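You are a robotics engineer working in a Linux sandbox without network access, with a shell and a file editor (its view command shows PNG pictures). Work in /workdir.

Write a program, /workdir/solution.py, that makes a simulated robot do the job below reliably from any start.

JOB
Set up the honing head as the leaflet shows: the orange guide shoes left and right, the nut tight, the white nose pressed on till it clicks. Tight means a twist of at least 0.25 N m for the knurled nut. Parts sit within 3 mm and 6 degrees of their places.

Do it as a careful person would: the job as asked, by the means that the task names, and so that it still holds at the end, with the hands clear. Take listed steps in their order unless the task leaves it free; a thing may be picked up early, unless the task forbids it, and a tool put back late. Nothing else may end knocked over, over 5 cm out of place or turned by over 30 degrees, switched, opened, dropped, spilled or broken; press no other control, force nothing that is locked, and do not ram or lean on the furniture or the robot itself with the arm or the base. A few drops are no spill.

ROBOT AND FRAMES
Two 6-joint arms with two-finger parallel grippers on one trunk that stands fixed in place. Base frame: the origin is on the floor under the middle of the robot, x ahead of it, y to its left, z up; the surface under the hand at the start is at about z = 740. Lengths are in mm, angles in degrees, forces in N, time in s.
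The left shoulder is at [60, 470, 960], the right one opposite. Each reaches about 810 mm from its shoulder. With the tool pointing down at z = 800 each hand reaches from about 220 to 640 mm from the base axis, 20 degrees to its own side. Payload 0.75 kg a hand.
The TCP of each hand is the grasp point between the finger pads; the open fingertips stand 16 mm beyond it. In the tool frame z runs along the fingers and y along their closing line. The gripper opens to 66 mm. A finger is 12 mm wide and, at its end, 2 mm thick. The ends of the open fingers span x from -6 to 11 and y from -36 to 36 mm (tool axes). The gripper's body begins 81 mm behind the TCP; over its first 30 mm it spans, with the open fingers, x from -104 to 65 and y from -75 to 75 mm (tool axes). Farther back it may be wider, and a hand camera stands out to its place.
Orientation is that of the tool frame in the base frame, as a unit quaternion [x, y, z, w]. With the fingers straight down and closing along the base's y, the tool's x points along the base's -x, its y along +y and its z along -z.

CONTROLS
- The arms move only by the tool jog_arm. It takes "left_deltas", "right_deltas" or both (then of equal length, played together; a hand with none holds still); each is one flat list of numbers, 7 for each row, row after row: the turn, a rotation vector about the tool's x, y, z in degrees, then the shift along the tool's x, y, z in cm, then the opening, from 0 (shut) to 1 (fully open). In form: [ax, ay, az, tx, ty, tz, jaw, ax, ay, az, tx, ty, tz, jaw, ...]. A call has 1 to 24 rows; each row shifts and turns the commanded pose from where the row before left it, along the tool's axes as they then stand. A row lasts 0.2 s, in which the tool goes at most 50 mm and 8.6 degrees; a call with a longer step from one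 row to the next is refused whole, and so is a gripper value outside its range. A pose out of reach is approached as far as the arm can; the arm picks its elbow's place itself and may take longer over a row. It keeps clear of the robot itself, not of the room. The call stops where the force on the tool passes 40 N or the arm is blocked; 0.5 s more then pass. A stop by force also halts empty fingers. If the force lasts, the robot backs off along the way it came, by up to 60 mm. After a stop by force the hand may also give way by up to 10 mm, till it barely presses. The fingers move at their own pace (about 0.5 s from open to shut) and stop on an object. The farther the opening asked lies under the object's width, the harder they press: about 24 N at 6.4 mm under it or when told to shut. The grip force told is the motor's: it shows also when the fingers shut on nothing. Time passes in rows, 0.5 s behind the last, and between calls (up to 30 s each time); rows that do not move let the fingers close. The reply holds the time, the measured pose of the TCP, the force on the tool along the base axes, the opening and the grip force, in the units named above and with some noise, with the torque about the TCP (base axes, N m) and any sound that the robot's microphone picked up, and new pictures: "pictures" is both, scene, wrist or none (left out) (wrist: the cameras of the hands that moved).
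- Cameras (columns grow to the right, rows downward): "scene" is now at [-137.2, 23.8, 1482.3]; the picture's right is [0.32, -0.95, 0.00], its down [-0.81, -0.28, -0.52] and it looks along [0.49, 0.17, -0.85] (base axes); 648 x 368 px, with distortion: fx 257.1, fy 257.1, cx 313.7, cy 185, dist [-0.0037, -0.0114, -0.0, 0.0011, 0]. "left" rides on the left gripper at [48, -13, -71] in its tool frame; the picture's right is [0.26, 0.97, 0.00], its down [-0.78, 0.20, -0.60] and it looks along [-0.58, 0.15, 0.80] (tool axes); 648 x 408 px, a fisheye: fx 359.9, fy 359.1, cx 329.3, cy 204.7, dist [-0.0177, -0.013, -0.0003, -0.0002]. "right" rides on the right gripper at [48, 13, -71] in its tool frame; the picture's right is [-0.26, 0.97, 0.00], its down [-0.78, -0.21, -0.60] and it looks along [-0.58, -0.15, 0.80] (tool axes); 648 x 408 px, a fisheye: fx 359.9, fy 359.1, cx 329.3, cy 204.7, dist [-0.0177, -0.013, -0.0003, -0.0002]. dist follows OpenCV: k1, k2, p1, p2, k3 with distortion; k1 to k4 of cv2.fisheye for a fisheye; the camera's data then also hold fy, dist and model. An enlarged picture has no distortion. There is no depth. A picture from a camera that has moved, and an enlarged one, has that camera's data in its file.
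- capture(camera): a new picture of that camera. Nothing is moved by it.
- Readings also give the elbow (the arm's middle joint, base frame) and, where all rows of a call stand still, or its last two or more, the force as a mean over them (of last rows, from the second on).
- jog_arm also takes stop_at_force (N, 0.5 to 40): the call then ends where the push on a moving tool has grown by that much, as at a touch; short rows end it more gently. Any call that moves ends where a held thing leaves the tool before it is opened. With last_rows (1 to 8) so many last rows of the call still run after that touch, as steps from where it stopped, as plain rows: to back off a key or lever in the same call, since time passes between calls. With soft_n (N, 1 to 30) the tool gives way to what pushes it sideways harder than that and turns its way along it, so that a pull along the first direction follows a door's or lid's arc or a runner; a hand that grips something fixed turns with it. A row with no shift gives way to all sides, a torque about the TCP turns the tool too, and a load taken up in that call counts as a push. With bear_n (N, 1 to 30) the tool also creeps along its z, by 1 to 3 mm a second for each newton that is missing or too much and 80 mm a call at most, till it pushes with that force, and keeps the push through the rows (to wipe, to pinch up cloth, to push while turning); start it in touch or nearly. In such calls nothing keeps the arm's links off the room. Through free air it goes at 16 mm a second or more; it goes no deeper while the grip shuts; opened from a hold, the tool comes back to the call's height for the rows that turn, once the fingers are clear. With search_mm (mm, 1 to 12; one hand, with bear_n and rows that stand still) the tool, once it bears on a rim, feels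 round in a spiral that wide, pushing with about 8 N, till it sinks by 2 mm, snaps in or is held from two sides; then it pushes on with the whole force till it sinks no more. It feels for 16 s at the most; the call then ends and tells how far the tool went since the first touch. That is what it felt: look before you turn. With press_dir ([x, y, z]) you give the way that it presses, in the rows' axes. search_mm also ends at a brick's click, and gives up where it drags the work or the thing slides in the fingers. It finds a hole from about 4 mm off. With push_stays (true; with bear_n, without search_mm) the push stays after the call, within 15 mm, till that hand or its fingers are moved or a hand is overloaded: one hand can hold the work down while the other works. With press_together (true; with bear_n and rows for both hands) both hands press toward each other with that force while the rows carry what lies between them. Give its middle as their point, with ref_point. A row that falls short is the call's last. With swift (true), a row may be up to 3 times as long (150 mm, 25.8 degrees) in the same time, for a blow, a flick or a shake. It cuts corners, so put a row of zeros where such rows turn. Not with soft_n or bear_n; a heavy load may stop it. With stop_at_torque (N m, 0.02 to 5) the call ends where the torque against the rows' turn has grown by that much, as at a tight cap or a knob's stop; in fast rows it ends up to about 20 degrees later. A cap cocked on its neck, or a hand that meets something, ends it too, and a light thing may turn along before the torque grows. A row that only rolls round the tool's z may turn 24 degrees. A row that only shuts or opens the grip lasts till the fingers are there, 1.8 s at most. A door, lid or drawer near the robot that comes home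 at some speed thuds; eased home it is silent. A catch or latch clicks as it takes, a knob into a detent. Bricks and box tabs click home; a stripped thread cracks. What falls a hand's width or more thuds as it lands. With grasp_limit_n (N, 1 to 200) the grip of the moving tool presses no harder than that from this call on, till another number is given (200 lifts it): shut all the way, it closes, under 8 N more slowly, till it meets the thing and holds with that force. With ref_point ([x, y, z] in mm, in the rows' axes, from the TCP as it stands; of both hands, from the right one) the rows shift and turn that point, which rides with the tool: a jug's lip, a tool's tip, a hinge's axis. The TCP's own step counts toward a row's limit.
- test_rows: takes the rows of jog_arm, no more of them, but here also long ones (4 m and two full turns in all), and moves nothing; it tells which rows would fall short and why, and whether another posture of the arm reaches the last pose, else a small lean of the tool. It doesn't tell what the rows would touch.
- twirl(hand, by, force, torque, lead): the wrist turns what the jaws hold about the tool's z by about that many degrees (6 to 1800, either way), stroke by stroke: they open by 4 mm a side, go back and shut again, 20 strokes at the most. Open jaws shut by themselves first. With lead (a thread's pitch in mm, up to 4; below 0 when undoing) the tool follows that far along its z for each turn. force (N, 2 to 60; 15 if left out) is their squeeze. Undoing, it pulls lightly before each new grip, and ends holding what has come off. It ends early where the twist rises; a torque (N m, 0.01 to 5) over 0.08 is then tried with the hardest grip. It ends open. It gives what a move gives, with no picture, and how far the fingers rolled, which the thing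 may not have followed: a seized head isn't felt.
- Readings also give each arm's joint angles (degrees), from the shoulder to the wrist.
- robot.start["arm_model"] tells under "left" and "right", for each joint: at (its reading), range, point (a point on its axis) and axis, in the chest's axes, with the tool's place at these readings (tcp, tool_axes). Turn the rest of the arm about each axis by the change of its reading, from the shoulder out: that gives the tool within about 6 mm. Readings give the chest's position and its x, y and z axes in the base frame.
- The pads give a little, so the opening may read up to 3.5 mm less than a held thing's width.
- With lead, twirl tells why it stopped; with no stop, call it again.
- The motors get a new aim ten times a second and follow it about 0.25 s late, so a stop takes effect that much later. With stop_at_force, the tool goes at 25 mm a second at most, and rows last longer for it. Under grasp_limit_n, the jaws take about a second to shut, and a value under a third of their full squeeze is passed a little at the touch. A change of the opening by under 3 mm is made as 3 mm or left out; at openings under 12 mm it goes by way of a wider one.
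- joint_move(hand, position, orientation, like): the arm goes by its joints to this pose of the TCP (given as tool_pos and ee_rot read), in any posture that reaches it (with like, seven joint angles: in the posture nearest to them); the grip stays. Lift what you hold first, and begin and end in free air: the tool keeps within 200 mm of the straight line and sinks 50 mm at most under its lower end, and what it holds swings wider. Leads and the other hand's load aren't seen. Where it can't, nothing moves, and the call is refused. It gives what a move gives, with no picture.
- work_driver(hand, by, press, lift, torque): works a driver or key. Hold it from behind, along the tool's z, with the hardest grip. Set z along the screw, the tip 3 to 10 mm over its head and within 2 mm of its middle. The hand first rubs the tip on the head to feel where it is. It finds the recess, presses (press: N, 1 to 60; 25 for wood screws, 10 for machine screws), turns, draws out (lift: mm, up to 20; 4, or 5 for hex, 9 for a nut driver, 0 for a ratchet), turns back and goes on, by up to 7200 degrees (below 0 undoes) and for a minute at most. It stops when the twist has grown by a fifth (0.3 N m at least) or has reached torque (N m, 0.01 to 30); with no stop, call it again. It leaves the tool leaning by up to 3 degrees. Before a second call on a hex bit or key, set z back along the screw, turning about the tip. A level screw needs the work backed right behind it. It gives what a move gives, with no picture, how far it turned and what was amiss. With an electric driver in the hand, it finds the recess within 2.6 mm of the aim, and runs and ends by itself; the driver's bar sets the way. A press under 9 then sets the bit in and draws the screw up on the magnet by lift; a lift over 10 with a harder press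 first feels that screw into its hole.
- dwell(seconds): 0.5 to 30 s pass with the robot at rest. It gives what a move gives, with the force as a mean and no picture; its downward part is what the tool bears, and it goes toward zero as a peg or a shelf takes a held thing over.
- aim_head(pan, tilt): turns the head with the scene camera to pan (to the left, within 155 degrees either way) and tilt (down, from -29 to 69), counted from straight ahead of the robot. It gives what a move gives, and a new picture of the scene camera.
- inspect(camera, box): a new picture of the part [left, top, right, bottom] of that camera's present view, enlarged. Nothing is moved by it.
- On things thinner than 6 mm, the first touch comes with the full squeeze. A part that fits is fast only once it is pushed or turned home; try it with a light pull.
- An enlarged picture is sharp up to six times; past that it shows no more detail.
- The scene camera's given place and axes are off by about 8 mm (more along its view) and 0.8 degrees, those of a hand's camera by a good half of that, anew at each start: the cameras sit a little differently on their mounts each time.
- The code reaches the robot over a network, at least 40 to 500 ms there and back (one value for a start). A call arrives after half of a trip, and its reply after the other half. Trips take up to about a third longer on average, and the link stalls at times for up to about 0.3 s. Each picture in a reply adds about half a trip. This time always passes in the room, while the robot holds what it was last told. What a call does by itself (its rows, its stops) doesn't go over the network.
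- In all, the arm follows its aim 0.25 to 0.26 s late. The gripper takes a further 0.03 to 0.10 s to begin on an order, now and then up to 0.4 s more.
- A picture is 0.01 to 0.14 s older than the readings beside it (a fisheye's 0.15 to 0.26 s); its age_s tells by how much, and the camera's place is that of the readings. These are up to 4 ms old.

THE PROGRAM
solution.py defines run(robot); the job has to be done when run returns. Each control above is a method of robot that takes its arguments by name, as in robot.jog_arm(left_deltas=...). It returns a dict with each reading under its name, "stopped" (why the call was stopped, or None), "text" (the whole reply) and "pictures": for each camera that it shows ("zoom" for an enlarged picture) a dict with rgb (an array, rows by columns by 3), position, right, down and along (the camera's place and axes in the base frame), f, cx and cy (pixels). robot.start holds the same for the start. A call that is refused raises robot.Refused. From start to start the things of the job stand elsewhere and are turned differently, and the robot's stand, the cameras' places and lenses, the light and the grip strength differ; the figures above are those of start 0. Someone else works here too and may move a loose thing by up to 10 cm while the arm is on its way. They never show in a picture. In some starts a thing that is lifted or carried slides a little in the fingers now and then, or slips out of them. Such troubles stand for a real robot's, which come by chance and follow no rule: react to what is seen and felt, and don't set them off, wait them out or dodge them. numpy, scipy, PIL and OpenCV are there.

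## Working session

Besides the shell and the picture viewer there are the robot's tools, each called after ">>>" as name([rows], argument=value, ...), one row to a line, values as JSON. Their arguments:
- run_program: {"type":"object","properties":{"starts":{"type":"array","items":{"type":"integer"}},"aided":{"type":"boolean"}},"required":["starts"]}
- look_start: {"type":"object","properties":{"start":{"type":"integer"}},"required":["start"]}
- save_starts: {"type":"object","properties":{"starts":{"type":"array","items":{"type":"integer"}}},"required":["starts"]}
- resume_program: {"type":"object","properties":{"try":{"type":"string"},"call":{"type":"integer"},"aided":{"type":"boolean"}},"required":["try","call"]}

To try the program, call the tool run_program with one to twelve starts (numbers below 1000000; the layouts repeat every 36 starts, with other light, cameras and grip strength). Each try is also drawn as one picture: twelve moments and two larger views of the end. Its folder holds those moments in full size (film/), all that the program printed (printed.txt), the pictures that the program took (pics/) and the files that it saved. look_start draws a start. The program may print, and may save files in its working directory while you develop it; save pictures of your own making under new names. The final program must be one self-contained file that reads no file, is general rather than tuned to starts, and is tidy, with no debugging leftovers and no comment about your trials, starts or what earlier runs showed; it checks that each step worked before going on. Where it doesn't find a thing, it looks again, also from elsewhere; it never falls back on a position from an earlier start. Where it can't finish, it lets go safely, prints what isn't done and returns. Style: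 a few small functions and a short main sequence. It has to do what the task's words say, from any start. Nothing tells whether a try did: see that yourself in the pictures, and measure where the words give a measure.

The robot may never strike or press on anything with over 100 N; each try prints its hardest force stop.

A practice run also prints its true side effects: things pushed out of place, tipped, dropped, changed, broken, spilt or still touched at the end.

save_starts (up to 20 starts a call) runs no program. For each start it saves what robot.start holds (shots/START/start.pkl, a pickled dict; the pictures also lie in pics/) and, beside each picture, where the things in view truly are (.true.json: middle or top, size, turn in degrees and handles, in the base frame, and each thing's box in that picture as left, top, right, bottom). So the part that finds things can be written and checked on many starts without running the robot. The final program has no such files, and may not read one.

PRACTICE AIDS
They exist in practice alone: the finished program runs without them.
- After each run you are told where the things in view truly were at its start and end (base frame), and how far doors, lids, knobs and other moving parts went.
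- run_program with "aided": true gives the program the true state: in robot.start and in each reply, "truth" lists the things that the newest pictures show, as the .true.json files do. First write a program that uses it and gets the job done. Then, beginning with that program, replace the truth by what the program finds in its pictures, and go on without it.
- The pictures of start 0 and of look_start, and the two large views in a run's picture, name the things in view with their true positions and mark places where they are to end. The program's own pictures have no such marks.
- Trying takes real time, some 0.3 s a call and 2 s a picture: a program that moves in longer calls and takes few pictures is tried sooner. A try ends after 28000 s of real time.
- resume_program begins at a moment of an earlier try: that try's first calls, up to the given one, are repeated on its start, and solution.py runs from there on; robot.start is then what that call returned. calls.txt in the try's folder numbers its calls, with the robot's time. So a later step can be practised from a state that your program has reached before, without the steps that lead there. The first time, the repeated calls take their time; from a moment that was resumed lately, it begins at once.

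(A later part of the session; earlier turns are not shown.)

```bash
cd /workdir; sed -n '/hover10/,$p' runs/024_start3/log.txt | cut -c1-200 | grep -v "^right_\|^chest\|^head\|elbow\|^left_ee\|^left_tool" | head -330
```

```text
CHECKPOINT hover10 call 206 t 
  L59 STAND s=0.76 r=3 d=[-0.07  0.05 -0.05] w=[ 0.01 -0.02 -0.07] 0.2s
  L60 STAND s=0.84 r=4 d=[-0.97  0.06 -0.49] w=[-0.12 -0.2  -0.05] 0.2s
  L61 NUT s=0.81 r=4 d=[-0.71  1.45 -0.95] w=[-0.65  0.48  0.06] 0.2s
    single [-4.06 -3.5  54.74] [-0.28  0.85 -8.86]
  L62 NUT s=0.82 r=4 d=[ 0.33 -0.09 -0.33] w=[-0.05  0.44  0.01] 0.2s
    single [-3.02 -5.   55.36] [ 0.33  0.86 -8.9 ]
  L63 NUT s=0.63 r=4 d=[-1.03  0.34  0.05] w=[-0.44  1.78 -5.8 ] 0.4s
    joint  [-4.56 -4.68 55.72] [ -0.15   2.15 -14.73]
    l #209 at [545.9  40.7 886.9] cmd [  7.1  10.2 -52.3] s [-1.  1.  1. -1. -1. -1.] F [1.9, -0.8, 2.4] 1.82 w 38.2 
  L64 STAND s=0.73 r=3 d=[-0.1  -0.11  0.01] w=[ 0.01  0.02 -0.02] 0.2s
  L65 STAND s=0.85 r=4 d=[ 0.78 -0.26  0.46] w=[ 0.14  0.21 -0.05] 0.2s
  L66 NUT s=0.78 r=4 d=[ 1.28  1.14 -0.66] w=[-0.13 -0.92  0.07] 0.2s
    single [ 3.26  2.6  20.86] [ -0.35  -1.33 -15.95]
  L67 NUT s=0.82 r=4 d=[ 1.39 -0.34 -0.24] w=[ 0.19 -1.34  0.04] 0.2s
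    single [ 3.4   1.14 21.27] [  0.03  -1.71 -15.98]
  L68 NUT s=0.79 r=4 d=[0.57 0.14 0.18] w=[-0.09 -0.98  6.04] 0.4s
    joint  [ 2.63  1.6  21.7 ] [-0.27 -1.41 -9.98]
    l #212 at [542.3  38.8 882.9] cmd [-4.5 -7.2  0.2] s [ 0.9  1.  -0.4  0.   0.5  0.8] F [-3.7, 3.2, 0.8] 0.74 w 38.2 
    l #213 at [542.5  38.7 878.5] cmd [ 0.2 -0.4 -3.3] s [ 0.9  0.9 -0.  -0.2 -1.1  0.9] F [-5.7, 5.7, -0.4] 0.23 w 38.2 
  lower l True calls 2 #213 miss [0.5  0.29 0.8 ] [-0.2  1.2  0.7] push 0.23
    l #214 at [542.4  38.5 878.4] cmd [ 0.1  0.1 -0.4] s [ 0.8  1.   0.  -0.1 -1.1  0.8] F [-5.8, 5.4, -0.6] 0.51 w 38.2 
    l #215 at [543.4  39.  877.6] cmd [ 3.7  4.3 -0.2] s [-0.9  0.8  0.2  1.  -0.7 -0.9] F [-6.8, 5.8, -0.2] -0.58 w 38.2 
    l #216 at [543.   39.2 878.7] cmd [ 1.1 -0.7  3.8] s [-1.   0.9 -1.   1.   0.9 -0.8] F [-9.8, 7.1, -1.8] -1.5 w 38.2 
  settle l True calls 3 #216 miss [-0.08 -0.22  0.33] [-0.3  1.   0.9] q [40. 43. 60. -1. 47. -1.]
    l #217 at [543.4  38.8 877.6] cmd [-0.2 -1.4 -2.9] s [-0.6  1.  -0.9  0.1 -0.6 -0.2] F [-11.0, 8.1, 0.3] -0.21 w 38.2 
    l #218 at [544.   38.1 877.6] cmd [ 0.3 -0.3 -1.5] s [-0.5  1.  -0.9 -0.9 -1.1 -0.2] F [-12.4, 9.0, 0.5] 0.99 w 38.2 
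    l #219 at [544.   38.1 877.5] cmd [-2.8  2.3  4.5] s [-0.5 -0.3  1.2 -0.9 -1.1 -0.2] F [8.3, -6.7, 1.6] 1.97 w 38.2 
    l #220 at [542.7  39.3 874.8] cmd [-0.2  0.9  0.3] s [-0.6 -0.8  0.8 -1.1  1.  -0.4] F [6.8, -6.0, -1.5] 0.74 w 38.2 
    l #221 at [543.   39.  872.5] cmd [ 0.3  0.4 -8. ] s [-0.8 -0.2  0.9 -1.   0.5 -0.5] F [5.2, -4.3, 0.4] 0.51 w 38.2 
    l #222 at [543.   39.3 871.3] cmd [-0.   0.3 -6.4] s [-0.7  0.4  1.  -1.3 -0.9 -0.3] F [3.2, -2.8, 5.8] 6.92 w 38.2 
  lower l False calls 6 #222 miss [ -0.05  -0.36 -16.34] [0.4 1.2 0.9] push 6.92
  L69 STAND s=0.74 r=3 d=[-0.04 -0.17  0.24] w=[-0.   -0.14  0.16] 0.2s
  L70 STAND s=0.87 r=3 d=[ 0.04  0.07 -0.45] w=[-0.02 -0.11  0.02] 0.1s
  L71 NUT s=0.75 r=4 d=[ 0.15  0.74 -1.06] w=[-0.21  2.55  0.04] 0.2s
    single [0.42 0.72 5.61] [-0.68  1.43 -9.97]
  L72 NUT s=0.79 r=4 d=[ 0.46 -0.35 -0.57] w=[ 0.73  1.74 -0.03] 0.2s
    single [ 0.77 -0.32  6.1 ] [  0.32   0.69 -10.05]
  L73 NUT s=0.76 r=4 d=[-0.25  0.05 -0.25] w=[ 0.34  2.45 -5.7 ] 0.4s
    joint  [-0.03  0.02  6.42] [ -0.19   1.39 -15.72]
    r #225 at [ 276.1 -443.7  940. ] cmd [-206.5 -394.4  -38.9] s [-1. -1.  1. -1.  1. -1.] F [5.3, 1.6, 0.9] 0.05 w 66.0 
    l #226 at [542.9  37.9 872.6] cmd [5.5 0.4 0.7] s [-1.  1. -1.  1.  1. -1.] F [-19.3, 12.0, 3.2] 3.52 w 37.9 
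STROKE 0 -85.47988390571636 T 0.2360714633605178 [-19.3, 12.0, 3.2] [0.04, -0.33, 0.1] 37.9 None []
    l #227 at [542.8  38.4 872.3] cmd [0. 0. 0.] s [-1.   1.  -0.9  1.6 -0.1 -0.7] F [-1.8, 1.5, 0.5] -1.04 w 54.0 
  L74 STAND s=0.81 r=10 d=[-0.72 -0.81  1.76] w=[-0.32 -0.2  -0.11] 0.2s
  L75 NUT s=0.79 r=5 d=[ 0.43 -0.78 -0.7 ] w=[ 0.96 -0.75 -0.  ] 0.2s
    nut at [  0.4   -0.76 127.13] [0.87 0.77] 0.7877092366770236
    l #229 at [545.9  37.3 870.1] cmd [ -7.8 -10.5   4.4] s [ 1.  1. -1. -1.  1.  1.] F [-11.2, 13.3, -1.3] -0.13 w 54.0 
  L76 STAND s=0.81 r=18 d=[-0.03  1.14 -2.16] w=[ 0.21 -0.33  0.11] 0.2s
  L77 NUT s=0.78 r=5 d=[0.54 0.99 0.21] w=[-1.47  0.59  0.  ] 0.2s
    nut at [  0.94   0.23 127.34] [-0.67  1.16] 0.7785575284080501
    l #231 at [543.7  39.2 873.1] cmd [-1.9  0.7 13.2] s [ 1.  -0.3 -1.   1.1  1.  -0.4] F [-3.5, 5.0, -2.5] -3.13 w 54.0 
  settle l True calls 1 #231 miss [-0.37 -0.68  0.26] [-0.3 -0.7 -1.1] q [ 49.  56.  38. -28.  71.  60.]
    l #232 at [543.7  39.1 873.2] cmd [0. 0. 0.] s [ 1.  -0.3 -1.   1.   1.1 -0.4] F [7.5, -7.6, 0.8] -1.04 w 37.9 
    l #233 at [543.8  37.7 874.7] cmd [  6.7  11.1 -14.3] s [-1.  1. -1.  1.  1. -1.] F [-11.8, 5.7, -1.3] 0.02 w 37.9 
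STROKE 1 -84.94870123701203 T 0.28946308690484035 [-11.8, 5.7, -1.3] [0.05, -0.15, 0.2] 37.9 None []
    l #234 at [543.5  38.1 874.4] cmd [0. 0. 0.] s [-1.   1.  -1.   1.3  0.1 -0.7] F [0.2, -0.1, -0.6] -0.87 w 54.0 
  L78 STAND s=0.81 r=18 d=[ 0.25 -1.32  2.09] w=[-0.09  0.32  0.07] 0.2s
  L79 NUT s=0.78 r=5 d=[-0.55 -1.03 -0.84] w=[ 1.26 -0.75 -0.  ] 0.2s
    nut at [  0.39  -0.8  126.49] [0.69 0.58] 0.7830815772219795
    l #236 at [542.9  40.2 870.7] cmd [ -7.5 -10.    1.8] s [ 1.  1. -1. -1.  1.  1.] F [-12.2, 13.3, -0.5] -0.44 w 54.0 
  L80 STAND s=0.82 r=18 d=[-0.45  1.38 -2.12] w=[-0.06 -0.13 -0.07] 0.2s
  L81 NUT s=0.79 r=5 d=[0.57 0.96 0.37] w=[-0.98  0.64  0.  ] 0.2s
    nut at [  0.96   0.16 126.86] [-0.37  1.09] 0.793073794966036
  settle l True calls 0 #237 miss [-0.04 -0.29  0.13] [-0.6 -0.4 -0.3] q [ 49.  55.  39. -28.  70.  60.]
    l #238 at [543.6  38.9 872.9] cmd [0. 0. 0.] s [ 1.   1.  -1.  -0.1  1.1  0.7] F [-4.2, 5.0, 1.4] 2.42 w 37.9 
    l #239 at [544.1  37.8 874.4] cmd [ 7.5 10.  -2.5] s [-1.  1. -1.  1.  1. -1.] F [-11.9, 6.8, -0.5] -0.14 w 37.9 
STROKE 2 -84.7232225789345 T 0.2631753858374578 [-11.9, 6.8, -0.5] [-0.05, -0.21, 0.17] 37.9 None []
    l #240 at [543.9  38.2 874.1] cmd [0. 0. 0.] s [-1.   1.  -1.   1.3  0.2 -1. ] F [-4.8, 2.8, -1.0] -1.38 w 54.0 
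  L82 STAND s=0.80 r=18 d=[ 0.57 -1.2   2.05] w=[0.07 0.12 0.07] 0.2s
  L83 NUT s=0.79 r=5 d=[-0.62 -0.92 -0.78] w=[ 0.94 -0.57 -0.  ] 0.2s
    nut at [  0.34  -0.75 126.09] [0.64 0.65] 0.7887652040041546
    l #242 at [542.2  42.  868.7] cmd [ -7.5 -10.2   1.7] s [ 1.  1. -1. -1.  1.  1.] F [-7.8, 10.4, -0.8] -0.17 w 54.0 
    l #243 at [544.1  37.6 873.4] cmd [ 0.6 -3.7  2.9] s [ 1.   0.9  1.   0.  -1.5  0.4] F [-11.6, 14.7, 0.2] -0.71 w 54.0 
  settle l True calls 1 #243 miss [-0.77  0.88 -1.28] [-0.2 -0.  -0.4] q [ 49.  56.  38. -28.  71.  60.]
    l #244 at [544.3  39.8 873.1] cmd [0. 0. 0.] s [ 1.1  0.8  1.4 -0.9 -3.3  1.1] F [-14.8, 18.0, 0.6] 0.68 w 38.2 
    l #245 at [543.6  37.3 874.4] cmd [8.4 8.  2. ] s [-1.  1. -1.  1.  1. -1.] F [-16.8, 10.6, -1.3] -1.43 w 37.9 
STROKE 3 -84.97867837551415 T 0.24854281908568762 [-16.8, 10.6, -1.3] [0.12, -0.34, 0.13] 37.9 None []
    l #246 at [543.   37.9 874.1] cmd [0. 0. 0.] s [-1.   1.  -1.   1.6 -0.5 -1. ] F [-5.9, 3.9, -1.0] -1.28 w 54.0 
    l #247 at [544.6  34.5 875.5] cmd [-7.4 -9.3 -0.4] s [ 1.  1. -1. -1.  1.  1.] F [-11.6, 13.8, -0.5] -0.03 w 54.0 
    l #248 at [543.8  40.9 870.1] cmd [2.3 8.1 8.5] s [-0.7 -0.8 -1.1 -0.8  1.7 -0.9] F [13.0, -14.7, -1.1] -1.19 w 54.0 
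    l #249 at [542.   39.7 868.2] cmd [-4.2 -5.5 -5.9] s [ 1.   0.1 -1.5 -1.6  1.7  0.8] F [1.1, 0.1, -2.2] -1.61 w 54.0 
    l #250 at [541.9  39.5 868.5] cmd [ 1.5  0.5 -0.1] s [ 0.4  0.3 -1.3 -1.   1.3  0. ] F [-2.8, 3.9, -2.1] -1.86 w 54.0 
    l #251 at [543.4  38.3 873.4] cmd [ 0.5 -0.5 -0.4] s [ 0.5  0.6 -0.8 -0.7 -0.4 -0.3] F [-9.0, 10.2, -1.8] -1.54 w 54.0 
  settle l True calls 4 #251 miss [-0.01  0.19 -1.28] [ 0.3 -0.2 -0.6] q [ 48.  55.  39. -28.  70.  60.]
    l #252 at [543.7  40.2 873.1] cmd [0. 0. 0.] s [ 0.9  0.6 -0.8 -0.6 -1.5  0.1] F [-5.6, 5.5, 0.4] 0.51 w 37.9 
    l #253 at [543.6  37.9 874.8] cmd [ 6.3  9.2 -6.8] s [-1.  1. -1.  1.  1. -1.] F [-15.5, 9.9, -0.1] 1.03 w 37.9 
STROKE 4 -85.07311693295036 T 0.20642837496987249 [-15.5, 9.9, -0.1] [-0.04, -0.26, 0.09] 37.9 None []
    l #254 at [543.3  38.4 874.3] cmd [0. 0. 0.] s [-1.   1.  -0.9  1.6 -0.2 -1. ] F [-3.3, 2.5, -0.3] -1.16 w 54.0 
  L84 STAND s=0.81 r=3 d=[ 0.09 -0.03  0.16] w=[0.06 0.04 0.03] 0.2s
  L85 NUT s=0.77 r=5 d=[-0.04  0.01 -0.96] w=[-0.   -0.12  0.  ] 0.2s
    nut at [  0.3   -0.75 125.13] [0.66 0.53] 0.7717722778827958
    l #256 at [542.9  37.2 867.4] cmd [-7.9 -9.6 -1.6] s [ 1.  1. -1. -1.  1.  1.] F [-9.9, 12.5, -0.4] -0.07 w 54.0 
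    l #257 at [543.4  40.2 867. ] cmd [4.4 4.6 9.8] s [-0.9  0.3 -1.4  1.2  1.8 -1. ] F [-3.5, 3.8, -2.6] -2.3 w 54.0 
    l #258 at [544.3  38.6 873.1] cmd [-3.9 -4.8 -2.1] s [ 1.   0.8 -0.7 -0.4 -0.8  1. ] F [-8.9, 11.0, -1.2] -1.03 w 54.0 
    l #259 at [544.1  38.7 873.1] cmd [-1.7  1.1  3.3] s [ 1.1 -0.2  1.1 -0.9 -1.3  1. ] F [6.6, -7.4, 0.8] 0.72 w 54.0 
    l #260 at [543.   39.  870.2] cmd [ 1.   1.2 -0.7] s [ 0.4 -0.2  0.8 -0.6 -0.9  1. ] F [10.1, -11.3, -0.9] 0.41 w 54.0 
  settle l True calls 4 #260 miss [ 0.38 -0.47  0.91] [-0.5 -0.  -0.5] q [ 49.  56.  39. -28.  71.  60.]
    l #261 at [543.1  40.4 869.8] cmd [0. 0. 0.] s [ 0.6 -0.3  0.8 -0.7 -1.5  1. ] F [8.8, -11.2, 0.4] 0.31 w 38.2 
    l #262 at [543.5  38.6 871.5] cmd [ 7.7  7.2 -7.7] s [-1.  1. -1.  1.  1. -1.] F [-13.3, 8.5, -1.0] -0.01 w 37.9 
STROKE 5 -84.88487835393487 T 0.20803102040786453 [-13.3, 8.5, -1.0] [0.13, -0.39, 0.1] 37.9 None []
    l #263 at [543.1  39.1 871.2] cmd [0. 0. 0.] s [-1.   1.  -1.   1.6 -0.2 -1. ] F [-6.0, 4.2, -0.7] -1.16 w 54.0 
    l #264 at [543.4  36.8 872.2] cmd [ -7.3 -10.5   1.5] s [ 1.  1. -1. -1.  1.  1.] F [-9.7, 12.1, -0.8] -0.26 w 54.0 
  settle l True calls 0 #264 miss [ 0.    1.73 -1.05] [ 0.2 -0.1 -0.5] q [ 49.  56.  38. -28.  70.  60.]
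    l #265 at [544.3  40.1 871.5] cmd [0. 0. 0.] s [ 1.1  0.8  1.   1.  -3.2  1. ] F [2.5, -4.2, 7.0] 2.76 w 38.2 
    l #266 at [543.3  37.5 873.3] cmd [8.5 8.6 1.2] s [-1.  1. -1.  1.  1. -1.] F [-14.2, 7.9, -1.1] -0.93 w 37.9 
STROKE 6 -84.83719415570208 T 0.23035208037008836 [-14.2, 7.9, -1.1] [0.09, -0.23, 0.13] 37.9 None []
    l #267 at [543.  38. 873.] cmd [0. 0. 0.] s [-1.   1.  -1.1  1.6  0.5 -0.7] F [-0.7, 1.2, 0.1] -1.07 w 54.0 
    l #268 at [544.6  36.1 873.7] cmd [-6.9 -9.6 -0.1] s [ 1.  1. -1. -1.  1.  1.] F [-11.0, 13.4, -0.6] -0.42 w 54.0 
    l #269 at [544.7  38.1 873.2] cmd [2.1 6.5 9. ] s [-0.9 -1.   1.3 -0.4 -1.4  0.1] F [6.7, -7.8, -1.8] -0.87 w 54.0 
    l #270 at [544.6  38.5 871.8] cmd [-0.2  0.8 -0.9] s [-0.9 -1.1  1.3 -0.9 -1.6  0.8] F [10.7, -12.4, -0.1] -0.21 w 54.0 
  settle l True calls 2 #270 miss [-1.21 -0.02 -0.71] [-0.4 -0.4 -0.3] q [ 48.  56.  37. -28.  71.  59.]
    l #271 at [544.8  40.4 871.4] cmd [0. 0. 0.] s [-0.8 -0.8 -1.  -0.   1.7  0.8] F [11.6, -14.1, 2.1] 0.8 w 38.2 
    l #272 at [543.5  37.  873. ] cmd [  1.5   5.3 -19.8] s [-1.  1. -1.  1.  1. -1.] F [-11.2, 4.4, 3.5] 3.32 w 37.9 
STROKE 7 -83.97275420939467 T 0.21617352023592692 [-11.2, 4.4, 3.5] [0.05, -0.36, 0.14] 37.9 None []
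    l #273 at [543.2  37.5 872.7] cmd [0. 0. 0.] s [-1.   1.  -1.   1.6 -0.  -1. ] F [-5.4, 3.9, -1.2] -1.16 w 54.0 
    l #274 at [541.1  39.  862.5] cmd [-7.1 -9.   0.3] s [ 1.  1. -1. -1.  1.  1.] F [-11.3, 13.1, -0.6] 0.33 w 54.0 
    l #275 at [544.   40.  870.4] cmd [5.5 3.7 8.3] s [-0.8  1.  -1.1  1.1  1.1 -0.8] F [-10.7, 12.2, -0.3] -1.41 w 54.0 
  settle l True calls 1 #275 miss [-0.64 -1.48  0.69] [-1.1 -0.9  0.1] q [ 48.  57.  37. -27.  72.  58.]
    l #276 at [544.   40.2 870.7] cmd [0. 0. 0.] s [-0.8  0.9 -0.9  0.1 -0.8 -0.2] F [7.2, -9.3, 5.9] 1.55 w 37.9 
    l #277 at [543.4  37.9 872.5] cmd [ 3.2  5.2 -2.8] s [-1.  1. -1.  1.  1. -1.] F [-10.9, 5.8, -0.2] 0.31 w 37.9 
STROKE 8 -84.4110289191862 T 0.20094749267443585 [-10.9, 5.8, -0.2] [0.05, -0.36, 0.12] 37.9 None []
    l #278 at [543.3  38.3 872.2] cmd [0. 0. 0.] s [-1.   1.  -1.   1.6  0.3 -0.7] F [-3.6, 1.5, -0.6] -0.97 w 54.0 
  L86 STAND s=0.81 r=3 d=[-0.08 -0.24 -0.06] w=[0.06 0.   0.02] 0.2s
  L87 NUT s=0.76 r=5 d=[ 0.02 -0.06 -1.61] w=[-0.16 -0.04  0.  ] 0.2s
    nut at [  0.32  -0.8  123.52] [0.51 0.47] 0.759883760865614
    l #280 at [541.6  39.7 868.1] cmd [-7.7 -9.6 -0.8] s [ 1.  1. -1. -1.  1.  1.] F [-10.5, 12.5, -1.1] -0.24 w 54.0 
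    l #281 at [542.4  39.1 868.3] cmd [2.8 0.4 1.1] s [ 0.2  1.1 -1.4  1.   1.7 -0.9] F [-11.3, 12.6, -0.2] -0.71 w 54.0 
  settle l True calls 1 #281 miss [ 0.95 -0.61  1.24] [-0.1 -0.1 -0.4] q [ 49.  55.  40. -28.  70.  60.]
    l #282 at [542.2  40.2 867.9] cmd [0. 0. 0.] s [ 0.5  1.  -0.9 -1.2 -1.4 -0.6] F [-6.9, 7.8, 0.7] 0.85 w 37.9 
    l #283 at [543.2  39.6 869.2] cmd [ 7.1  8.  -1.3] s [-1.  1. -1.  1.  1. -1.] F [-15.2, 9.7, 0.2] 0.3 w 37.9 
STROKE 9 -84.83241653693757 T 0.24749526867933647 [-15.2, 9.7, 0.2] [0.1, -0.39, 0.11] 37.9 None []
    l #284 at [543.1  40.2 869. ] cmd [0. 0. 0.] s [-1.   1.  -1.1  1.6  0.7 -0.7] F [-0.1, 2.5, -0.6] -0.73 w 54.0 
    l #285 at [545.6  37.4 869.2] cmd [ -6.8 -11.6   2.2] s [ 1.  1. -1. -1.  1.  1.] F [-9.5, 13.5, 0.4] 0.06 w 54.0 
    l #286 at [545.   37.6 872.8] cmd [-1.7  0.   8.3] s [ 1.   0.1  0.2  0.2  0.8 -0.1] F [-8.8, 10.3, -0.7] -1.39 w 54.0 
    l #287 at [544.7  36.8 872.9] cmd [-1.2  0.7  1.5] s [ 1.  -0.6  1.2 -0.6  0.2  0.5] F [8.4, -9.4, -0.1] 0.72 w 54.0 
    l #288 at [543.6  37.7 871. ] cmd [-0.4  0.8  1.6] s [ 0.8 -1.   1.1 -0.4 -0.5  0.6] F [11.4, -12.4, -0.7] -0.05 w 54.0 
  settle l True calls 3 #288 miss [-0.2   0.8  -1.48] [-0.1 -0.2 -0.4] q [ 49.  56.  38. -28.  71.  60.]
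    l #289 at [544.   40.5 870.5] cmd [0. 0. 0.] s [ 1.1 -0.9  0.7  0.5 -1.5  0.2] F [9.2, -12.0, 1.4] 0.8 w 37.9 
    l #290 at [543.6  38.2 872.2] cmd [  7.5   9.1 -16. ] s [-1.  1. -1.  1.  1. -1.] F [-15.2, 10.6, 4.2] 4.15 w 37.9 
STROKE 10 -84.79703436127718 T 0.2484843881363344 [-15.2, 10.6, 4.2] [0.07, -0.17, 0.13] 37.9 None []
    l #291 at [543.3  38.6 872.2] cmd [0. 0. 0.] s [-1.   1.  -0.9  1.3 -0.4 -1. ] F [-1.4, 1.1, 0.3] -1.06 w 54.0 
    l #292 at [542.3  37.3 864.3] cmd [ -7.4 -10.1  -0.9] s [ 1.  1. -1. -1.  1.  1.] F [-10.9, 14.0, -0.8] -0.17 w 54.0 
    l #293 at [544.7  37.7 870.7] cmd [5.  4.7 9.8] s [-0.9  0.8 -0.7  1.   0.9 -0.8] F [-9.9, 10.8, -1.8] -1.24 w 54.0 
  settle l True calls 1 #293 miss [-1.31  0.84 -1.17] [-0.4 -0.3 -0.1] q [ 49.  57.  37. -28.  71.  59.]
    l #294 at [545.6  40.5 870.4] cmd [0. 0. 0.] s [-0.7  0.8 -0.6 -0.2 -1.2 -0.4] F [-11.8, 11.4, 0.2] 1.14 w 37.9 
    l #295 at [543.6  36.8 872.1] cmd [ 1.7  4.8 -4.5] s [-1.  1. -1.  1.  1. -1.] F [-12.9, 7.8, -0.2] 0.12 w 37.9 
STROKE 11 -85.01878734962236 T 0.23474403210822498 [-12.9, 7.8, -0.2] [-0.01, -0.38, 0.15] 37.9 None []
    l #296 at [543.4  37.2 871.9] cmd [0. 0. 0.] s [-1.   1.  -1.   1.6  0.2 -1. ] F [-2.0, 2.2, -0.8] -1.12 w 54.0 
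    l #297 at [542.7  37.3 868.7] cmd [-7.3 -8.8 -0.5] s [ 1.  1. -1. -1.  1.  1.] F [-11.6, 12.6, -0.8] -0.22 w 54.0 
  settle l True calls 0 #297 miss [0.63 1.24 0.85] [-0.4 -0.2 -0.2] q [ 49.  56.  38. -28.  71.  60.]
< truncated lines 153-172 >
...0.1] s [-0.3  0.1 -1.   0.4  1.2 -0.3] F [-6.7, 7.5, -2.1] -2.35 w 54.0 
  settle l True calls 5 #312 miss [-0.02  0.18 -0.06] [ 0.4  0.3 -0.7] q [ 49.  55.  40. -28.  69.  61.]
    l #313 at [543.5  40.4 868.9] cmd [0. 0. 0.] s [ 0.2 -0.  -0.8 -1.2 -2.   0.4] F [-11.1, 12.3, 0.1] -0.55 w 37.9 
    l #314 at [543.6  38.1 869.9] cmd [  4.5   8.  -12.6] s [-1.  1. -1.  1.  1. -1.] F [-15.8, 10.1, 2.5] 3.56 w 37.9 
STROKE 14 -85.36160269694406 T 0.24260189844619062 [-15.8, 10.1, 2.5] [0.01, -0.27, 0.12] 37.9 None []
    l #315 at [543.1  38.7 869.6] cmd [0. 0. 0.] s [-1.   1.  -0.9  1.3 -0.9 -0.7] F [-5.6, 4.2, -0.4] -1.02 w 54.0 
    l #316 at [544.   38.2 863. ] cmd [ -7.4 -10.    0.1] s [ 1.  1. -1. -1.  1.  1.] F [-11.1, 13.0, -0.8] 0.07 w 54.0 
    l #317 at [544.7  38.5 869.8] cmd [-0.7 -0.5  8.4] s [ 1.1  0.6 -0.8  0.9  0.8 -0.2] F [-9.5, 11.9, -2.5] -1.04 w 54.0 
    l #318 at [543.1  38.4 869.5] cmd [-2.   1.2  5.2] s [ 1.  -0.6  1.1 -0.3 -1.  -0. ] F [4.1, -4.6, -0.6] -0.81 w 54.0 
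  settle l True calls 2 #318 miss [ 0.29  0.1  -1.42] [-0.6 -0.4 -0.9] q [ 49.  57.  37. -28.  72.  60.]
    l #319 at [543.1  40.8 869.3] cmd [0. 0. 0.] s [ 1.1 -0.5  0.7  1.  -1.6  0.6] F [6.3, -6.2, 0.2] 0.08 w 38.2 
    l #320 at [543.5  38.6 870.4] cmd [  8.5   8.9 -13.1] s [-1.  1. -1.  1.  1. -1.] F [-14.7, 9.4, 1.7] 2.8 w 37.9 
STROKE 15 -85.32790796654602 T 0.24125292560187622 [-14.7, 9.4, 1.7] [0.09, -0.14, 0.12] 37.9 None []
    l #321 at [543.2  39.1 870.2] cmd [0. 0. 0.] s [-1.   1.  -1.   1.3 -0.4 -1. ] F [-5.3, 3.1, -0.9] -1.01 w 54.0 
    l #322 at [542.4  36.8 864.2] cmd [ -7.3 -10.5  -0.4] s [ 1.  1. -1. -1.  1.  1.] F [-10.9, 14.1, -1.1] -0.21 w 54.0 
    l #323 at [544.3  38.  868.7] cmd [4.9 5.1 9.8] s [-0.9  0.8 -0.8  0.9  1.  -0.9] F [-8.5, 9.1, -1.3] -1.7 w 54.0 
  settle l True calls 1 #323 miss [-0.93  0.49 -0.67] [-0.5 -0.2 -0.4] q [ 49.  57.  37. -28.  71.  60.]
    l #324 at [544.7  40.4 868.4] cmd [0. 0. 0.] s [-0.8  0.8 -0.8  0.  -1.2 -0.6] F [-4.3, 4.0, 1.1] 1.31 w 37.9 
    l #325 at [543.9  39.7 870. ] cmd [ 2.2  5.  -4.6] s [0. 0. 0. 0. 0. 0.] F [6.2, -4.7, 3.1] 3.1 w 37.9 stopped in row 10 (left hand): the torque grew by the amount asked; the commanded pose is now
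STROKE 16 -53.05978358814314 T -0.2075982500041638 [6.2, -4.7, 3.1] [0.04, 0.26, -0.18] 37.9 stopped in row 10 (left hand): the torque grew by the amount asked; the commanded pose is now the measured 
t: 516.1
left_wrist_force: [6.2, -4.7, 3.1]
left_moment: [0.04, 0.26, -0.18]
left_grip_width: 37.9
left_grasp_force: 32.5
left_joint angles: [37.8, 44.0, 0.0, 61.2, 10.9, 46.0, -21.7]
left joints allow a turn about the tool's z of: [150.0, -190.0]
stopped in row 10 (left hand): the torque grew by the amount asked; the commanded pose is now the measured one
    l #326 at [544.1  39.9 869.9] cmd [0. 0. 0.] s [-0.1 -0.   0.1  1.6 -0.2 -0.6] F [-3.5, 3.8, 0.3] 0.5 w 54.0 
  L90 STAND s=0.82 r=7 d=[ 0.1   1.04 -0.59] w=[-0.27 -0.05 -0.03] 0.3s
  L91 NUT s=0.79 r=5 d=[ 0.18  0.31 -0.72] w=[-0.21  0.67  0.  ] 0.2s
    nut at [  0.48  -0.45 121.35] [0.4 1. ] 0.7862122652074625
    l #328 at [544.   40.4 929.2] cmd [ 1.1 -1.2 72.5] s [ 0.4 -1.  -1.  -1.   1.   1. ] F [3.7, -2.1, -3.5] -3.56 w 54.0 
CHECKPOINT done10 call 330 t 
seat grip nose 0.0 30.0
right grip 90.0 25.0 20
    l #331 at [543.3  40.4 943.3] cmd [-1.  -0.8 15.7] s [ 1. -1. -1. -1.  1.  1.] F [0.2, 0.7, -4.2] -4.2 w 54.0 
    l #332 at [279.3 437.7 940.8] cmd [-262.8  394.9  -10.6] s [-1. -1.  1. -1.  1. -1.] F [4.8, -2.0, -0.4] 0.6 w 54.0 
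    r #333 at [ 411.8 -230.6  936.1] cmd [135.4 226.2   0. ] s [ 1.  1. -1.  1.  1. -1.] F [-5.0, -3.1, -0.1] -0.1 w 42.0 
    r #334 at [ 414.3 -230.6  831.3] cmd [  -5.9   -6.9 -111.2] s [-1.  1.  1.  1. -1. -1.] F [0.0, 0.5, 3.0] 2.57 w 42.0 
  L92 NOSE s=0.87 r=25 d=[ 5.54 -2.07  1.91] w=[ 0.33  0.16 -0.  ] 0.3s
    r #336 at [ 416.6 -211.   782.9] cmd [  3.3  25.3 -44.6] s [ 1.  1. -1.  1. -1. -1.] F [-4.7, -3.0, 2.5] 2.21 w 42.0 
  L93 NOSE s=0.74 r=6 d=[ 0.34 -0.02  0.14] w=[-0.29  0.04  0.  ] 0.2s
    r #338 at [ 415.7 -194.   759.6] cmd [ -1.7  15.2 -23.2] s [ 1.  1. -1.  1. -1. -1.] F [-4.9, -2.8, 2.7] 2.85 w 42.0 
    r #339 at [ 416.7 -195.   759.6] cmd [ 2.7 -4.4 -0.4] s [-1.   1.  -1.   0.1  1.  -1.3] F [-0.9, 0.0, 2.4] 1.41 w 42.0 
  settle r True calls 1 #339 miss [ 0.06 -0.15 -0.5 ] [ 0.1  0.6 -0.6] q [ 29.  33. 105.  38.  36. -97.]
    r #340 at [ 417.1 -196.6  756.8] cmd [ 1.  -0.1 -3.3] s [-0.8  1.1 -1.1 -0.2 -0.7 -1. ] F [-5.5, -2.1, 2.7] 3.37 w 42.0 
    r #341 at [ 418.1 -195.7  754.1] cmd [-2.7  4.4 -3.2] s [ 1.1  1.  -1.  -0.9 -0.7 -0.2] F [-3.1, -2.1, 3.3] 2.9 w 42.0 
    r #342 at [ 417.3 -194.7  751.4] cmd [-0.6  0.8 -3.2] s [ 1.   1.  -0.9  1.  -1.2 -1.1] F [-4.1, -2.2, 2.9] 2.93 w 42.0 
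    r #343 at [ 417.3 -194.7  750.5] cmd [ 1.9 -2.9 -1.1] s [-0.6  1.  -1.   0.   0.  -1. ] F [-1.5, -0.4, 2.7] 2.48 w 42.0 
  lower r True calls 4 #343 miss [-0.49 -0.45 -0.5 ] [ 0.   0.5 -0.3] push 2.48
  L94 NOSE s=0.73 r=4 d=[ 0.2   0.38 -0.19] w=[-0.66 -0.05  0.  ] 0.2s
    r #345 at [ 415.4 -195.7  750.4] cmd [ 0.5 -0.5  4.9] s [-0.8  0.4 -1.1 -0.8 -1.1  1. ] F [-3.6, -1.3, -1.1] -0.99 w 42.0 
    r #346 at [ 416.6 -195.   749.8] cmd [-0.1 -0.4 -4.6] s [-1.   1.  -1.   1.  -1.2 -1.1] F [-3.7, -0.8, 2.9] 2.78 w 42.0 
  settle r True calls 2 #346 miss [0.42 0.19 0.01] [-0.5  0.4 -0.4] q [ 29.  34. 105.  39.  35. -98.]
    r #347 at [ 417.1 -195.2  750. ] cmd [0. 0. 0.] s [-1.   1.  -0.7  1.9 -1.3 -1. ] F [-4.5, -3.2, 1.8] 2.38 w 25.0 
gripped nose 25.0 32.7 [-0.42 -0.19  7.99]
    r #348 at [ 417.  -194.5  798.4] cmd [ 3.   4.1 58.6] s [ 0.2 -1.  -1.  -1.   1.   1. ] F [2.0, 0.5, -3.8] -4.96 w 25.0 
  L95 NOSE s=0.62 r=6 d=[-0.36 -0.68  0.01] w=[ 0.51 -0.14  3.52] 0.2s
held [-0.02  0.46  7.97] [ 0.01 -0.24 -3.07] 25.0
meeting (360, -20) 0.0 20
    r #350 at [ 412.7 -196.   942.5] cmd [ -2.2  -0.6 146.9] s [ 1. -1. -1. -1.  1.  1.] F [0.6, -0.1, -3.5] -3.5 w 25.0 
    r #351 at [359.5 -22.2 940.1] cmd [-53.9 176.3 -12.6] s [ 1.  1. -1. -1.  1.  1.] F [-5.0, -6.9, -1.3] -1.3 w 25.0 
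    r #352 at [363.3 -20.  773.2] cmd [  -1.4   -6.3 -172.5] s [-1.  1.  1.  1. -1. -1.] F [-0.2, 0.5, 2.3] 2.27 w 25.0 
  L96 NOSE s=0.60 r=6 d=[-0.09 -0.31  0.24] w=[0.4  0.05 1.23] 0.2s
    r #354 at [358.1 -16.7 757.1] cmd [ -9.7   3.  -15.5] s [ 1.  1.  1.  1. -1.  1.] F [1.1, -0.5, 3.0] 2.09 w 25.0 
    r #355 at [358.8 -19.4 752.1] cmd [ 6.2 -4.8 -2.4] s [-1.1  0.9  0.9  1.9 -0.7 -1.3] F [-1.7, -1.4, 2.4] 2.54 w 25.0 
    r #356 at [358.9 -19.3 750.1] cmd [-3.3  2.3 -3.3] s [ 0.4  1.   0.8  1.4 -1.2 -0.3] F [0.2, -0.8, 2.0] 2.12 w 25.0 
    r #357 at [360.3 -16.5 749.7] cmd [7.1 2.1 1.8] s [-1.1  1.  -0.7 -0.8  0.7  0.3] F [-5.1, -6.4, 2.6] 2.33 w 25.0 
    r #358 at [360.6 -16.6 749.2] cmd [-5.8 -0.8  0.2] s [ 0.6  0.4  1.  -1.3  1.   0.7] F [4.2, 5.3, 1.2] 1.93 w 25.0 
    r #359 at [360.5 -16.5 749.2] cmd [ 2.3 -4.5 -5.9] s [-1.   1.   1.1 -0.3 -0.8 -1.2] F [1.1, 2.6, 5.5] 5.73 w 25.0 
  lower r False calls 5 #359 miss [ -0.47  -2.77 -16.46] [-0.4  0.   0. ] push 5.73
down [360.47 -17.18 741.46] 0.3517733129037032
    r #360 at [360.2 -18.3 747.2] cmd [0. 0. 0.] s [-0.9  0.9  0.9 -1.4  0.1  0.3] F [0.7, 1.9, 3.0] 3.5 w 46.1 
    r #361 at [360.  -17.4 788.5] cmd [ 4.  10.3 60.4] s [ 0.4 -1.  -1.  -1.   1.   1. ] F [0.1, 0.1, -5.1] -4.53 w 46.1 
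    r #362 at [359.3 -18.  944.9] cmd [ -1.7  -1.5 156.7] s [ 1. -1. -1. -1.  1.  1.] F [1.6, 0.5, -3.0] -3.0 w 46.1 
    r #363 at [ 275.9 -437.   940.8] cmd [ -77.2 -433.5  -14.2] s [-1. -1.  1. -1.  1. -1.] F [4.8, 1.7, -0.6] 0.3 w 46.1 
    l #364 at [321.9  10.1 931.8] cmd [  45.4 -428.9   -3.9] s [ 1.  1. -1. -1.  1.  1.] F [-3.0, 8.0, -1.4] -1.4 w 42.0 
    l #365 at [323.1   3.8 827.2] cmd [  -1.7    0.5 -111.5] s [ 1.  1.  1. -1. -1.  1.] F [0.3, -1.4, 3.7] 2.99 w 42.0 
  L97 NOSE s=0.87 r=25 d=[-3.47  2.91  0.19] w=[0.24 0.48 0.  ] 0.3s
    l #367 at [346.1  -4.6 779.8] cmd [ 25.6 -11.6 -42.5] s [-1.  1. -1. -1. -1.  1.] F [-3.3, 7.2, 2.4] 2.7 w 42.0 
  L98 NOSE s=0.75 r=6 d=[ 0.74 -0.11 -0.01] w=[ 0.27  0.58 -0.  ] 0.2s
    l #369 at [356.1 -12.6 759.5] cmd [ 11.1  -9.3 -22.2] s [-1.  1. -1.  1. -1. -1.] F [-4.3, 6.6, 3.3] 2.53 w 42.0 
    l #370 at [357.6 -16.8 756.5] cmd [ 1.5 -1.7 -2.4] s [-1.1  0.9 -0.7  0.1 -0.4 -0.8] F [-4.1, 8.2, 4.2] 2.68 w 42.0 
    l #371 at [358.8 -16.7 759.7] cmd [ 2.1 -1.6 12. ] s [-1.  -0.4  0.1 -1.7 -1.4  1.1] F [-1.9, 4.7, -2.3] -1.72 w 42.0 
    l #372 at [359.3 -15.8 758.8] cmd [-1.9  3.3  0.2] s [-0.9 -1.   1.3 -1.9 -1.5  1.6] F [4.5, -8.5, -3.4] -4.04 w 42.0 
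    l #373 at [358.2 -14.9 758. ] cmd [-5.4 -1.8 -1.1] s [ 1.  -1.   1.1 -0.7 -1.1  0.9] F [5.0, -7.7, -4.0] -4.13 w 42.0 
  settle l True calls 4 #373 miss [-0.54  0.6  -0.85] [-0.3  0.1 -0.1] q [ 63.  43.  86. -33.  32.  58.]
    l #374 at [357.2 -13.8 754.9] cmd [ -0.7   3.6 -10.8] s [ 0.6  0.1  0.9 -1.  -1.   0.9] F [2.0, -4.1, 0.1] -0.22 w 42.0 
    l #375 at [357.2 -14.2 750.5] cmd [-0.2 -1.6 -8.6] s [ 0.8  1.  -0.1 -0.8 -0.9  1. ] F [-0.7, 2.1, 3.7] 3.26 w 42.0 
    l #376 at [355.7 -13.6 745.4] cmd [-0.6  0.4 -3.3] s [ 0.9  0.9  0.2 -1.9 -1.5  1.2] F [-1.4, 3.6, 3.2] 3.52 w 42.0 
  lower l True calls 3 #376 miss [ 1.96 -0.78  2.78] [ 0.1  0.2 -0.1] push 3.52
  L99 NOSE s=0.72 r=4 d=[ 0.39 -0.15  0.35] w=[ 0.24  0.48 -0.  ] 0.2s
    l #378 at [357.3 -15.2 748.5] cmd [ 8.1 -1.6  9.6] s [-1.1  0.4 -0.9 -1.1  0.7  0.1] F [-3.3, 4.3, 0.1] -0.58 w 42.0 
    l #379 at [358.4 -14.6 748.6] cmd [0.6 0.1 1.3] s [-1.   0.2 -0.7 -1.1  0.5  0.5] F [-1.6, 2.6, -2.5] -1.89 w 42.0 
  settle l True calls 2 #379 miss [-0.36  0.13 -0.08] [-0.2  0.4  0.3] q [ 62.  44.  86. -33.  31.  58.]
    l #380 at [358.9 -14.4 748.7] cmd [0. 0. 0.] s [-0.8  0.2 -0.7 -2.2  1.1  1.4] F [-2.9, 3.1, 0.3] -0.45 w 24.7 
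gripped nose 24.7 33.2 [ 0.36 -0.13  8.09]
    l #381 at [360.1 -15.8 797.1] cmd [ 0.4 -3.5 55.3] s [-0.6 -1.  -1.   1.   1.  -1. ] F [2.6, -5.9, -4.0] -4.41 w 24.7 
  L100 NOSE s=0.65 r=6 d=[ 0.25 -0.01 -0.58] w=[-0.3  -0.48  3.13] 0.2s
held [ 0.09 -0.11  8.67] [ 0.54  0.1  -3.38] 24.7
    l #383 at [359.7 -14.6 951.7] cmd [ -3.1   3.1 157.6] s [-0.5 -1.  -1.   1.   1.  -1. ] F [-0.5, -0.5, -4.8] -4.8 w 24.7 
    l #384 at [544.9  38.7 949.3] cmd [182.2  55.5 -15.5] s [-1.  1. -1.  1.  1. -1.] F [-10.7, 9.8, -3.0] -3.0 w 24.7 
    l #385 at [541.   33.9 930.3] cmd [-6.7 -3.2 -8.4] s [ 1. -1.  1. -1. -1. -1.] F [14.1, -10.2, 1.0] 0.44 w 24.7 
vantage -10.0 59.351580022761894 [ 478.59  -70.81 1005.92]
    r #386 at [ 466.5  -84.3 1018.8] cmd [190.5 358.2  81.6] s [ 1.  1. -1.  1.  1. -1.] F [-6.9, -5.0, -2.6] -2.35 w 66.0 
    r #387 at [ 479.6  -70.4 1006.7] cmd [ 12.   13.5 -12.9] s [ 1.  1. -1.  1. -1. -1.] F [-6.7, -5.1, -1.3] -1.56 w 66.0 
  L101 STAND s=0.81 r=3 d=[ 0.04 -0.09 -0.24] w=[ 0.05  0.16 -0.19] 0.2s
CHECKPOINT hover11 call 388 t 
  L102 STAND s=0.74 r=3 d=[ 0.22 -0.1   0.36] w=[ 0.17  0.11 -0.18] 0.2s
  L103 STAND s=0.85 r=8 d=[-0.52 -0.18 -0.9 ] w=[ 0.04 -0.17 -0.15] 0.2s
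  L104 NOSE s=0.81 r=4 d=[-1.54  2.64 -1.61] w=[-1.1  -0.82  0.03] 0.1s
    single [-3.38 -2.06 39.18] [-1.15 -0.79 -7.18]
  L105 NOSE s=0.84 r=4 d=[-0.17  0.12 -0.05] w=[-0.28 -0.07  0.01] 0.1s
    single [-2.11 -4.46 40.74] [-0.38  0.02 -7.21]
  L106 NOSE s=0.48 r=4 d=[-2.66  1.04 -0.24] w=[ 0.09 -2.09 -0.16] 0.3s
    joint  [-4.3  -3.48 40.56] [ 0.12 -1.97 -7.38]
    l #391 at [548.4  40.1 913.3] cmd [ 10.8   6.9 -29.6] s [-1.  1. -1. -1.  1.  1.] F [-11.8, 9.6, -1.6] -1.48 w 24.7 
  L107 STAND s=0.74 r=3 d=[-0.05  0.08  0.4 ] w=[-0.02  0.03  0.  ] 0.2s
  L108 STAND s=0.86 r=3 d=[ 0.09 -0.2   0.14] w=[ 0.05  0.07 -0.08] 0.2s
  L109 NOSE s=0.81 r=4 d=[ 1.11  1.36 -1.42] w=[-0.6   0.37 -0.16] 0.1s
    single [ 3.44  3.63 20.94] [-0.68  0.32 -3.93]
  L110 NOSE s=0.84 r=4 d=[ 2.41 -0.75  0.12] w=[-0.27  2.05 -0.04] 0.1s
    single [ 4.48  1.58 22.57] [-0.4   2.   -3.81]
  L111 NOSE s=0.51 r=4 d=[ 0.04 -0.13 -0.03] w=[ 0.02 -0.21  0.15] 0.3s
    joint  [ 2.46  2.23 22.31] [-0.04 -0.24 -3.61]
    l #394 at [546.6  36.9 912.3] cmd [-5.1 -7.1 -2.5] s [ 0.9  1.  -0.8 -1.  -0.5  1.1] F [-3.4, 3.1, 0.6] 0.34 w 24.7 
    l #395 at [545.2  38.2 908.4] cmd [-2.5  1.8  2.5] s [ 1.  -0.   0.8 -1.1 -0.9  0.9] F [7.7, -6.0, 0.5] 1.41 w 24.7 
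  lower l True calls 2 #395 miss [ 0.9  -0.52 -0.03] [-0.1  0.1 -0.6] push 1.41
    l #396 at [545.4  37.8 907. ] cmd [ 1.1  0.7 -3.2] s [ 0.5  0.3  0.9 -0.5 -0.8  0.5] F [7.8, -7.4, 1.2] 1.31 w 24.7 
    l #397 at [545.5  37.5 907. ] cmd [-0.4 -1.4 -2.4] s [ 1.   0.5  0.8 -1.1 -1.3  1. ] F [4.3, -3.2, 0.7] 1.29 w 24.7 
    l #398 at [546.6  38.1 906.9] cmd [ 3.8  4.1 -0.8] s [-0.9  0.6  0.9  0.2 -1.  -0.8] F [1.2, -0.2, 1.0] 0.78 w 24.7 
    l #399 at [546.8  38.3 909.5] cmd [-2.1 -5.8  2.8] s [ 1.1  1.1 -1.  -0.9  1.1  0.7] F [-11.7, 10.8, -1.9] -1.79 w 24.7 
    l #400 at [546.5  37.8 909.6] cmd [-0.4 -0.7 -0.7] s [ 1.   1.  -1.  -1.1  0.7  1. ] F [-6.9, 6.3, -0.4] -0.77 w 24.7 
    l #401 at [546.6  37.6 909.4] cmd [1.  5.  1.2] s [-0.6  0.1  1.1  1.1 -1.3 -0.7] F [3.1, -3.5, 0.6] 0.82 w 24.7 
    l #402 at [545.6  38.2 906.3] cmd [0.4 0.9 0.1] s [-1.   0.   0.8  0.6  0.8 -0.7] F [7.2, -7.7, 1.8] 1.3 w 24.7 
    l #403 at [546.   37.9 908.1] cmd [ 2.2 -2.1 -1.8] s [-0.9  1.  -1.1  0.6  1.3 -0.7] F [-10.7, 8.4, -1.7] -1.61 w 24.7 
  settle l False calls 8 #403 miss [ 0.16 -0.25  0.03] [ 0.1  0.3 -0.5] q [41. 45. 51. -1. 57.  3.]
    l #404 at [546.6  37.4 906.4] cmd [ 0.6 -0.4 -2.1] s [-0.9  1.  -1.   0.6  1.1 -0.7] F [-9.8, 8.1, -0.3] -0.99 w 24.7 
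    l #405 at [546.9  37.2 906.1] cmd [-0.6 -1.5 -2.1] s [-0.3  1.1 -0.9 -0.3  0.3 -0.1] F [-8.3, 7.2, 0.1] 0.26 w 24.7 
    l #406 at [547.1  37.  906. ] cmd [-3.   1.2  2.3] s [ 0.1  0.   1.  -0.9  0.3  0.4] F [8.7, -6.9, 4.8] 4.78 w 24.7 
    l #407 at [546.8  37.2 905.8] cmd [-0.1  0.6 -0.8] s [-0.1  0.3  0.8 -0.7  1.5  0.2] F [9.8, -8.4, 5.0] 4.3 w 24.7 
    l #408 at [547.   37.1 905.8] cmd [ 0.8  1.2 -3.1] s [-0.6  0.4  1.2  0.  -1.1 -0.3] F [8.4, -7.0, 6.1] 5.57 w 24.7 
  lower l False calls 5 #408 miss [ -0.84   0.58 -24.9 ] [ 0.4  0.7 -0.6] push 5.57
  L112 STAND s=0.71 r=3 d=[ 0.35 -0.05  0.2 ] w=[-0.08  0.12 -0.14] 0.2s
  L113 STAND s=0.86 r=3 d=[0.3  0.23 0.16] w=[-0.03  0.06  0.  ] 0.2s
  L114 NOSE s=0.84 r=4 d=[ 1.39  1.84 -1.59] w=[-0.84  0.74 -0.22] 0.1s
    single [ 2.32  0.43 13.3 ] [-1.25  0.01 -3.56]
  L115 NOSE s=0.86 r=4 d=[ 2.33 -0.56  0.2 ] w=[-0.21  2.35 -0.07] 0.1s
    single [ 3.01 -1.88 15.18] [-0.67  1.64 -3.4 ]
  L116 NOSE s=0.51 r=4 d=[0.13 0.18 0.2 ] w=[ 0.12 -0.15  2.15] 0.3s
    joint  [ 1.17 -1.19 15.06] [-0.25 -0.86 -1.19]
    l #411 at [549.9  33.9 901.9] cmd [0. 0. 0.] s [-0.7  0.9 -1.8  1.   9.8 -0.3] F [6.1, -3.7, 10.7] 9.86 w 24.7 
10 t: 637.9
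left_wrist_force: [6.1, -3.7, 10.7]
left_mean force: [4.78, -4.4, 9.86]
left_moment: [0.05, 0.07, -0.01]
left_grip_width: 24.7
left_grasp_force: 32.7
left_joint angles: [40.6, 44.1, 0.0, 54.7, -1.4, 51.7, 3.2]
```

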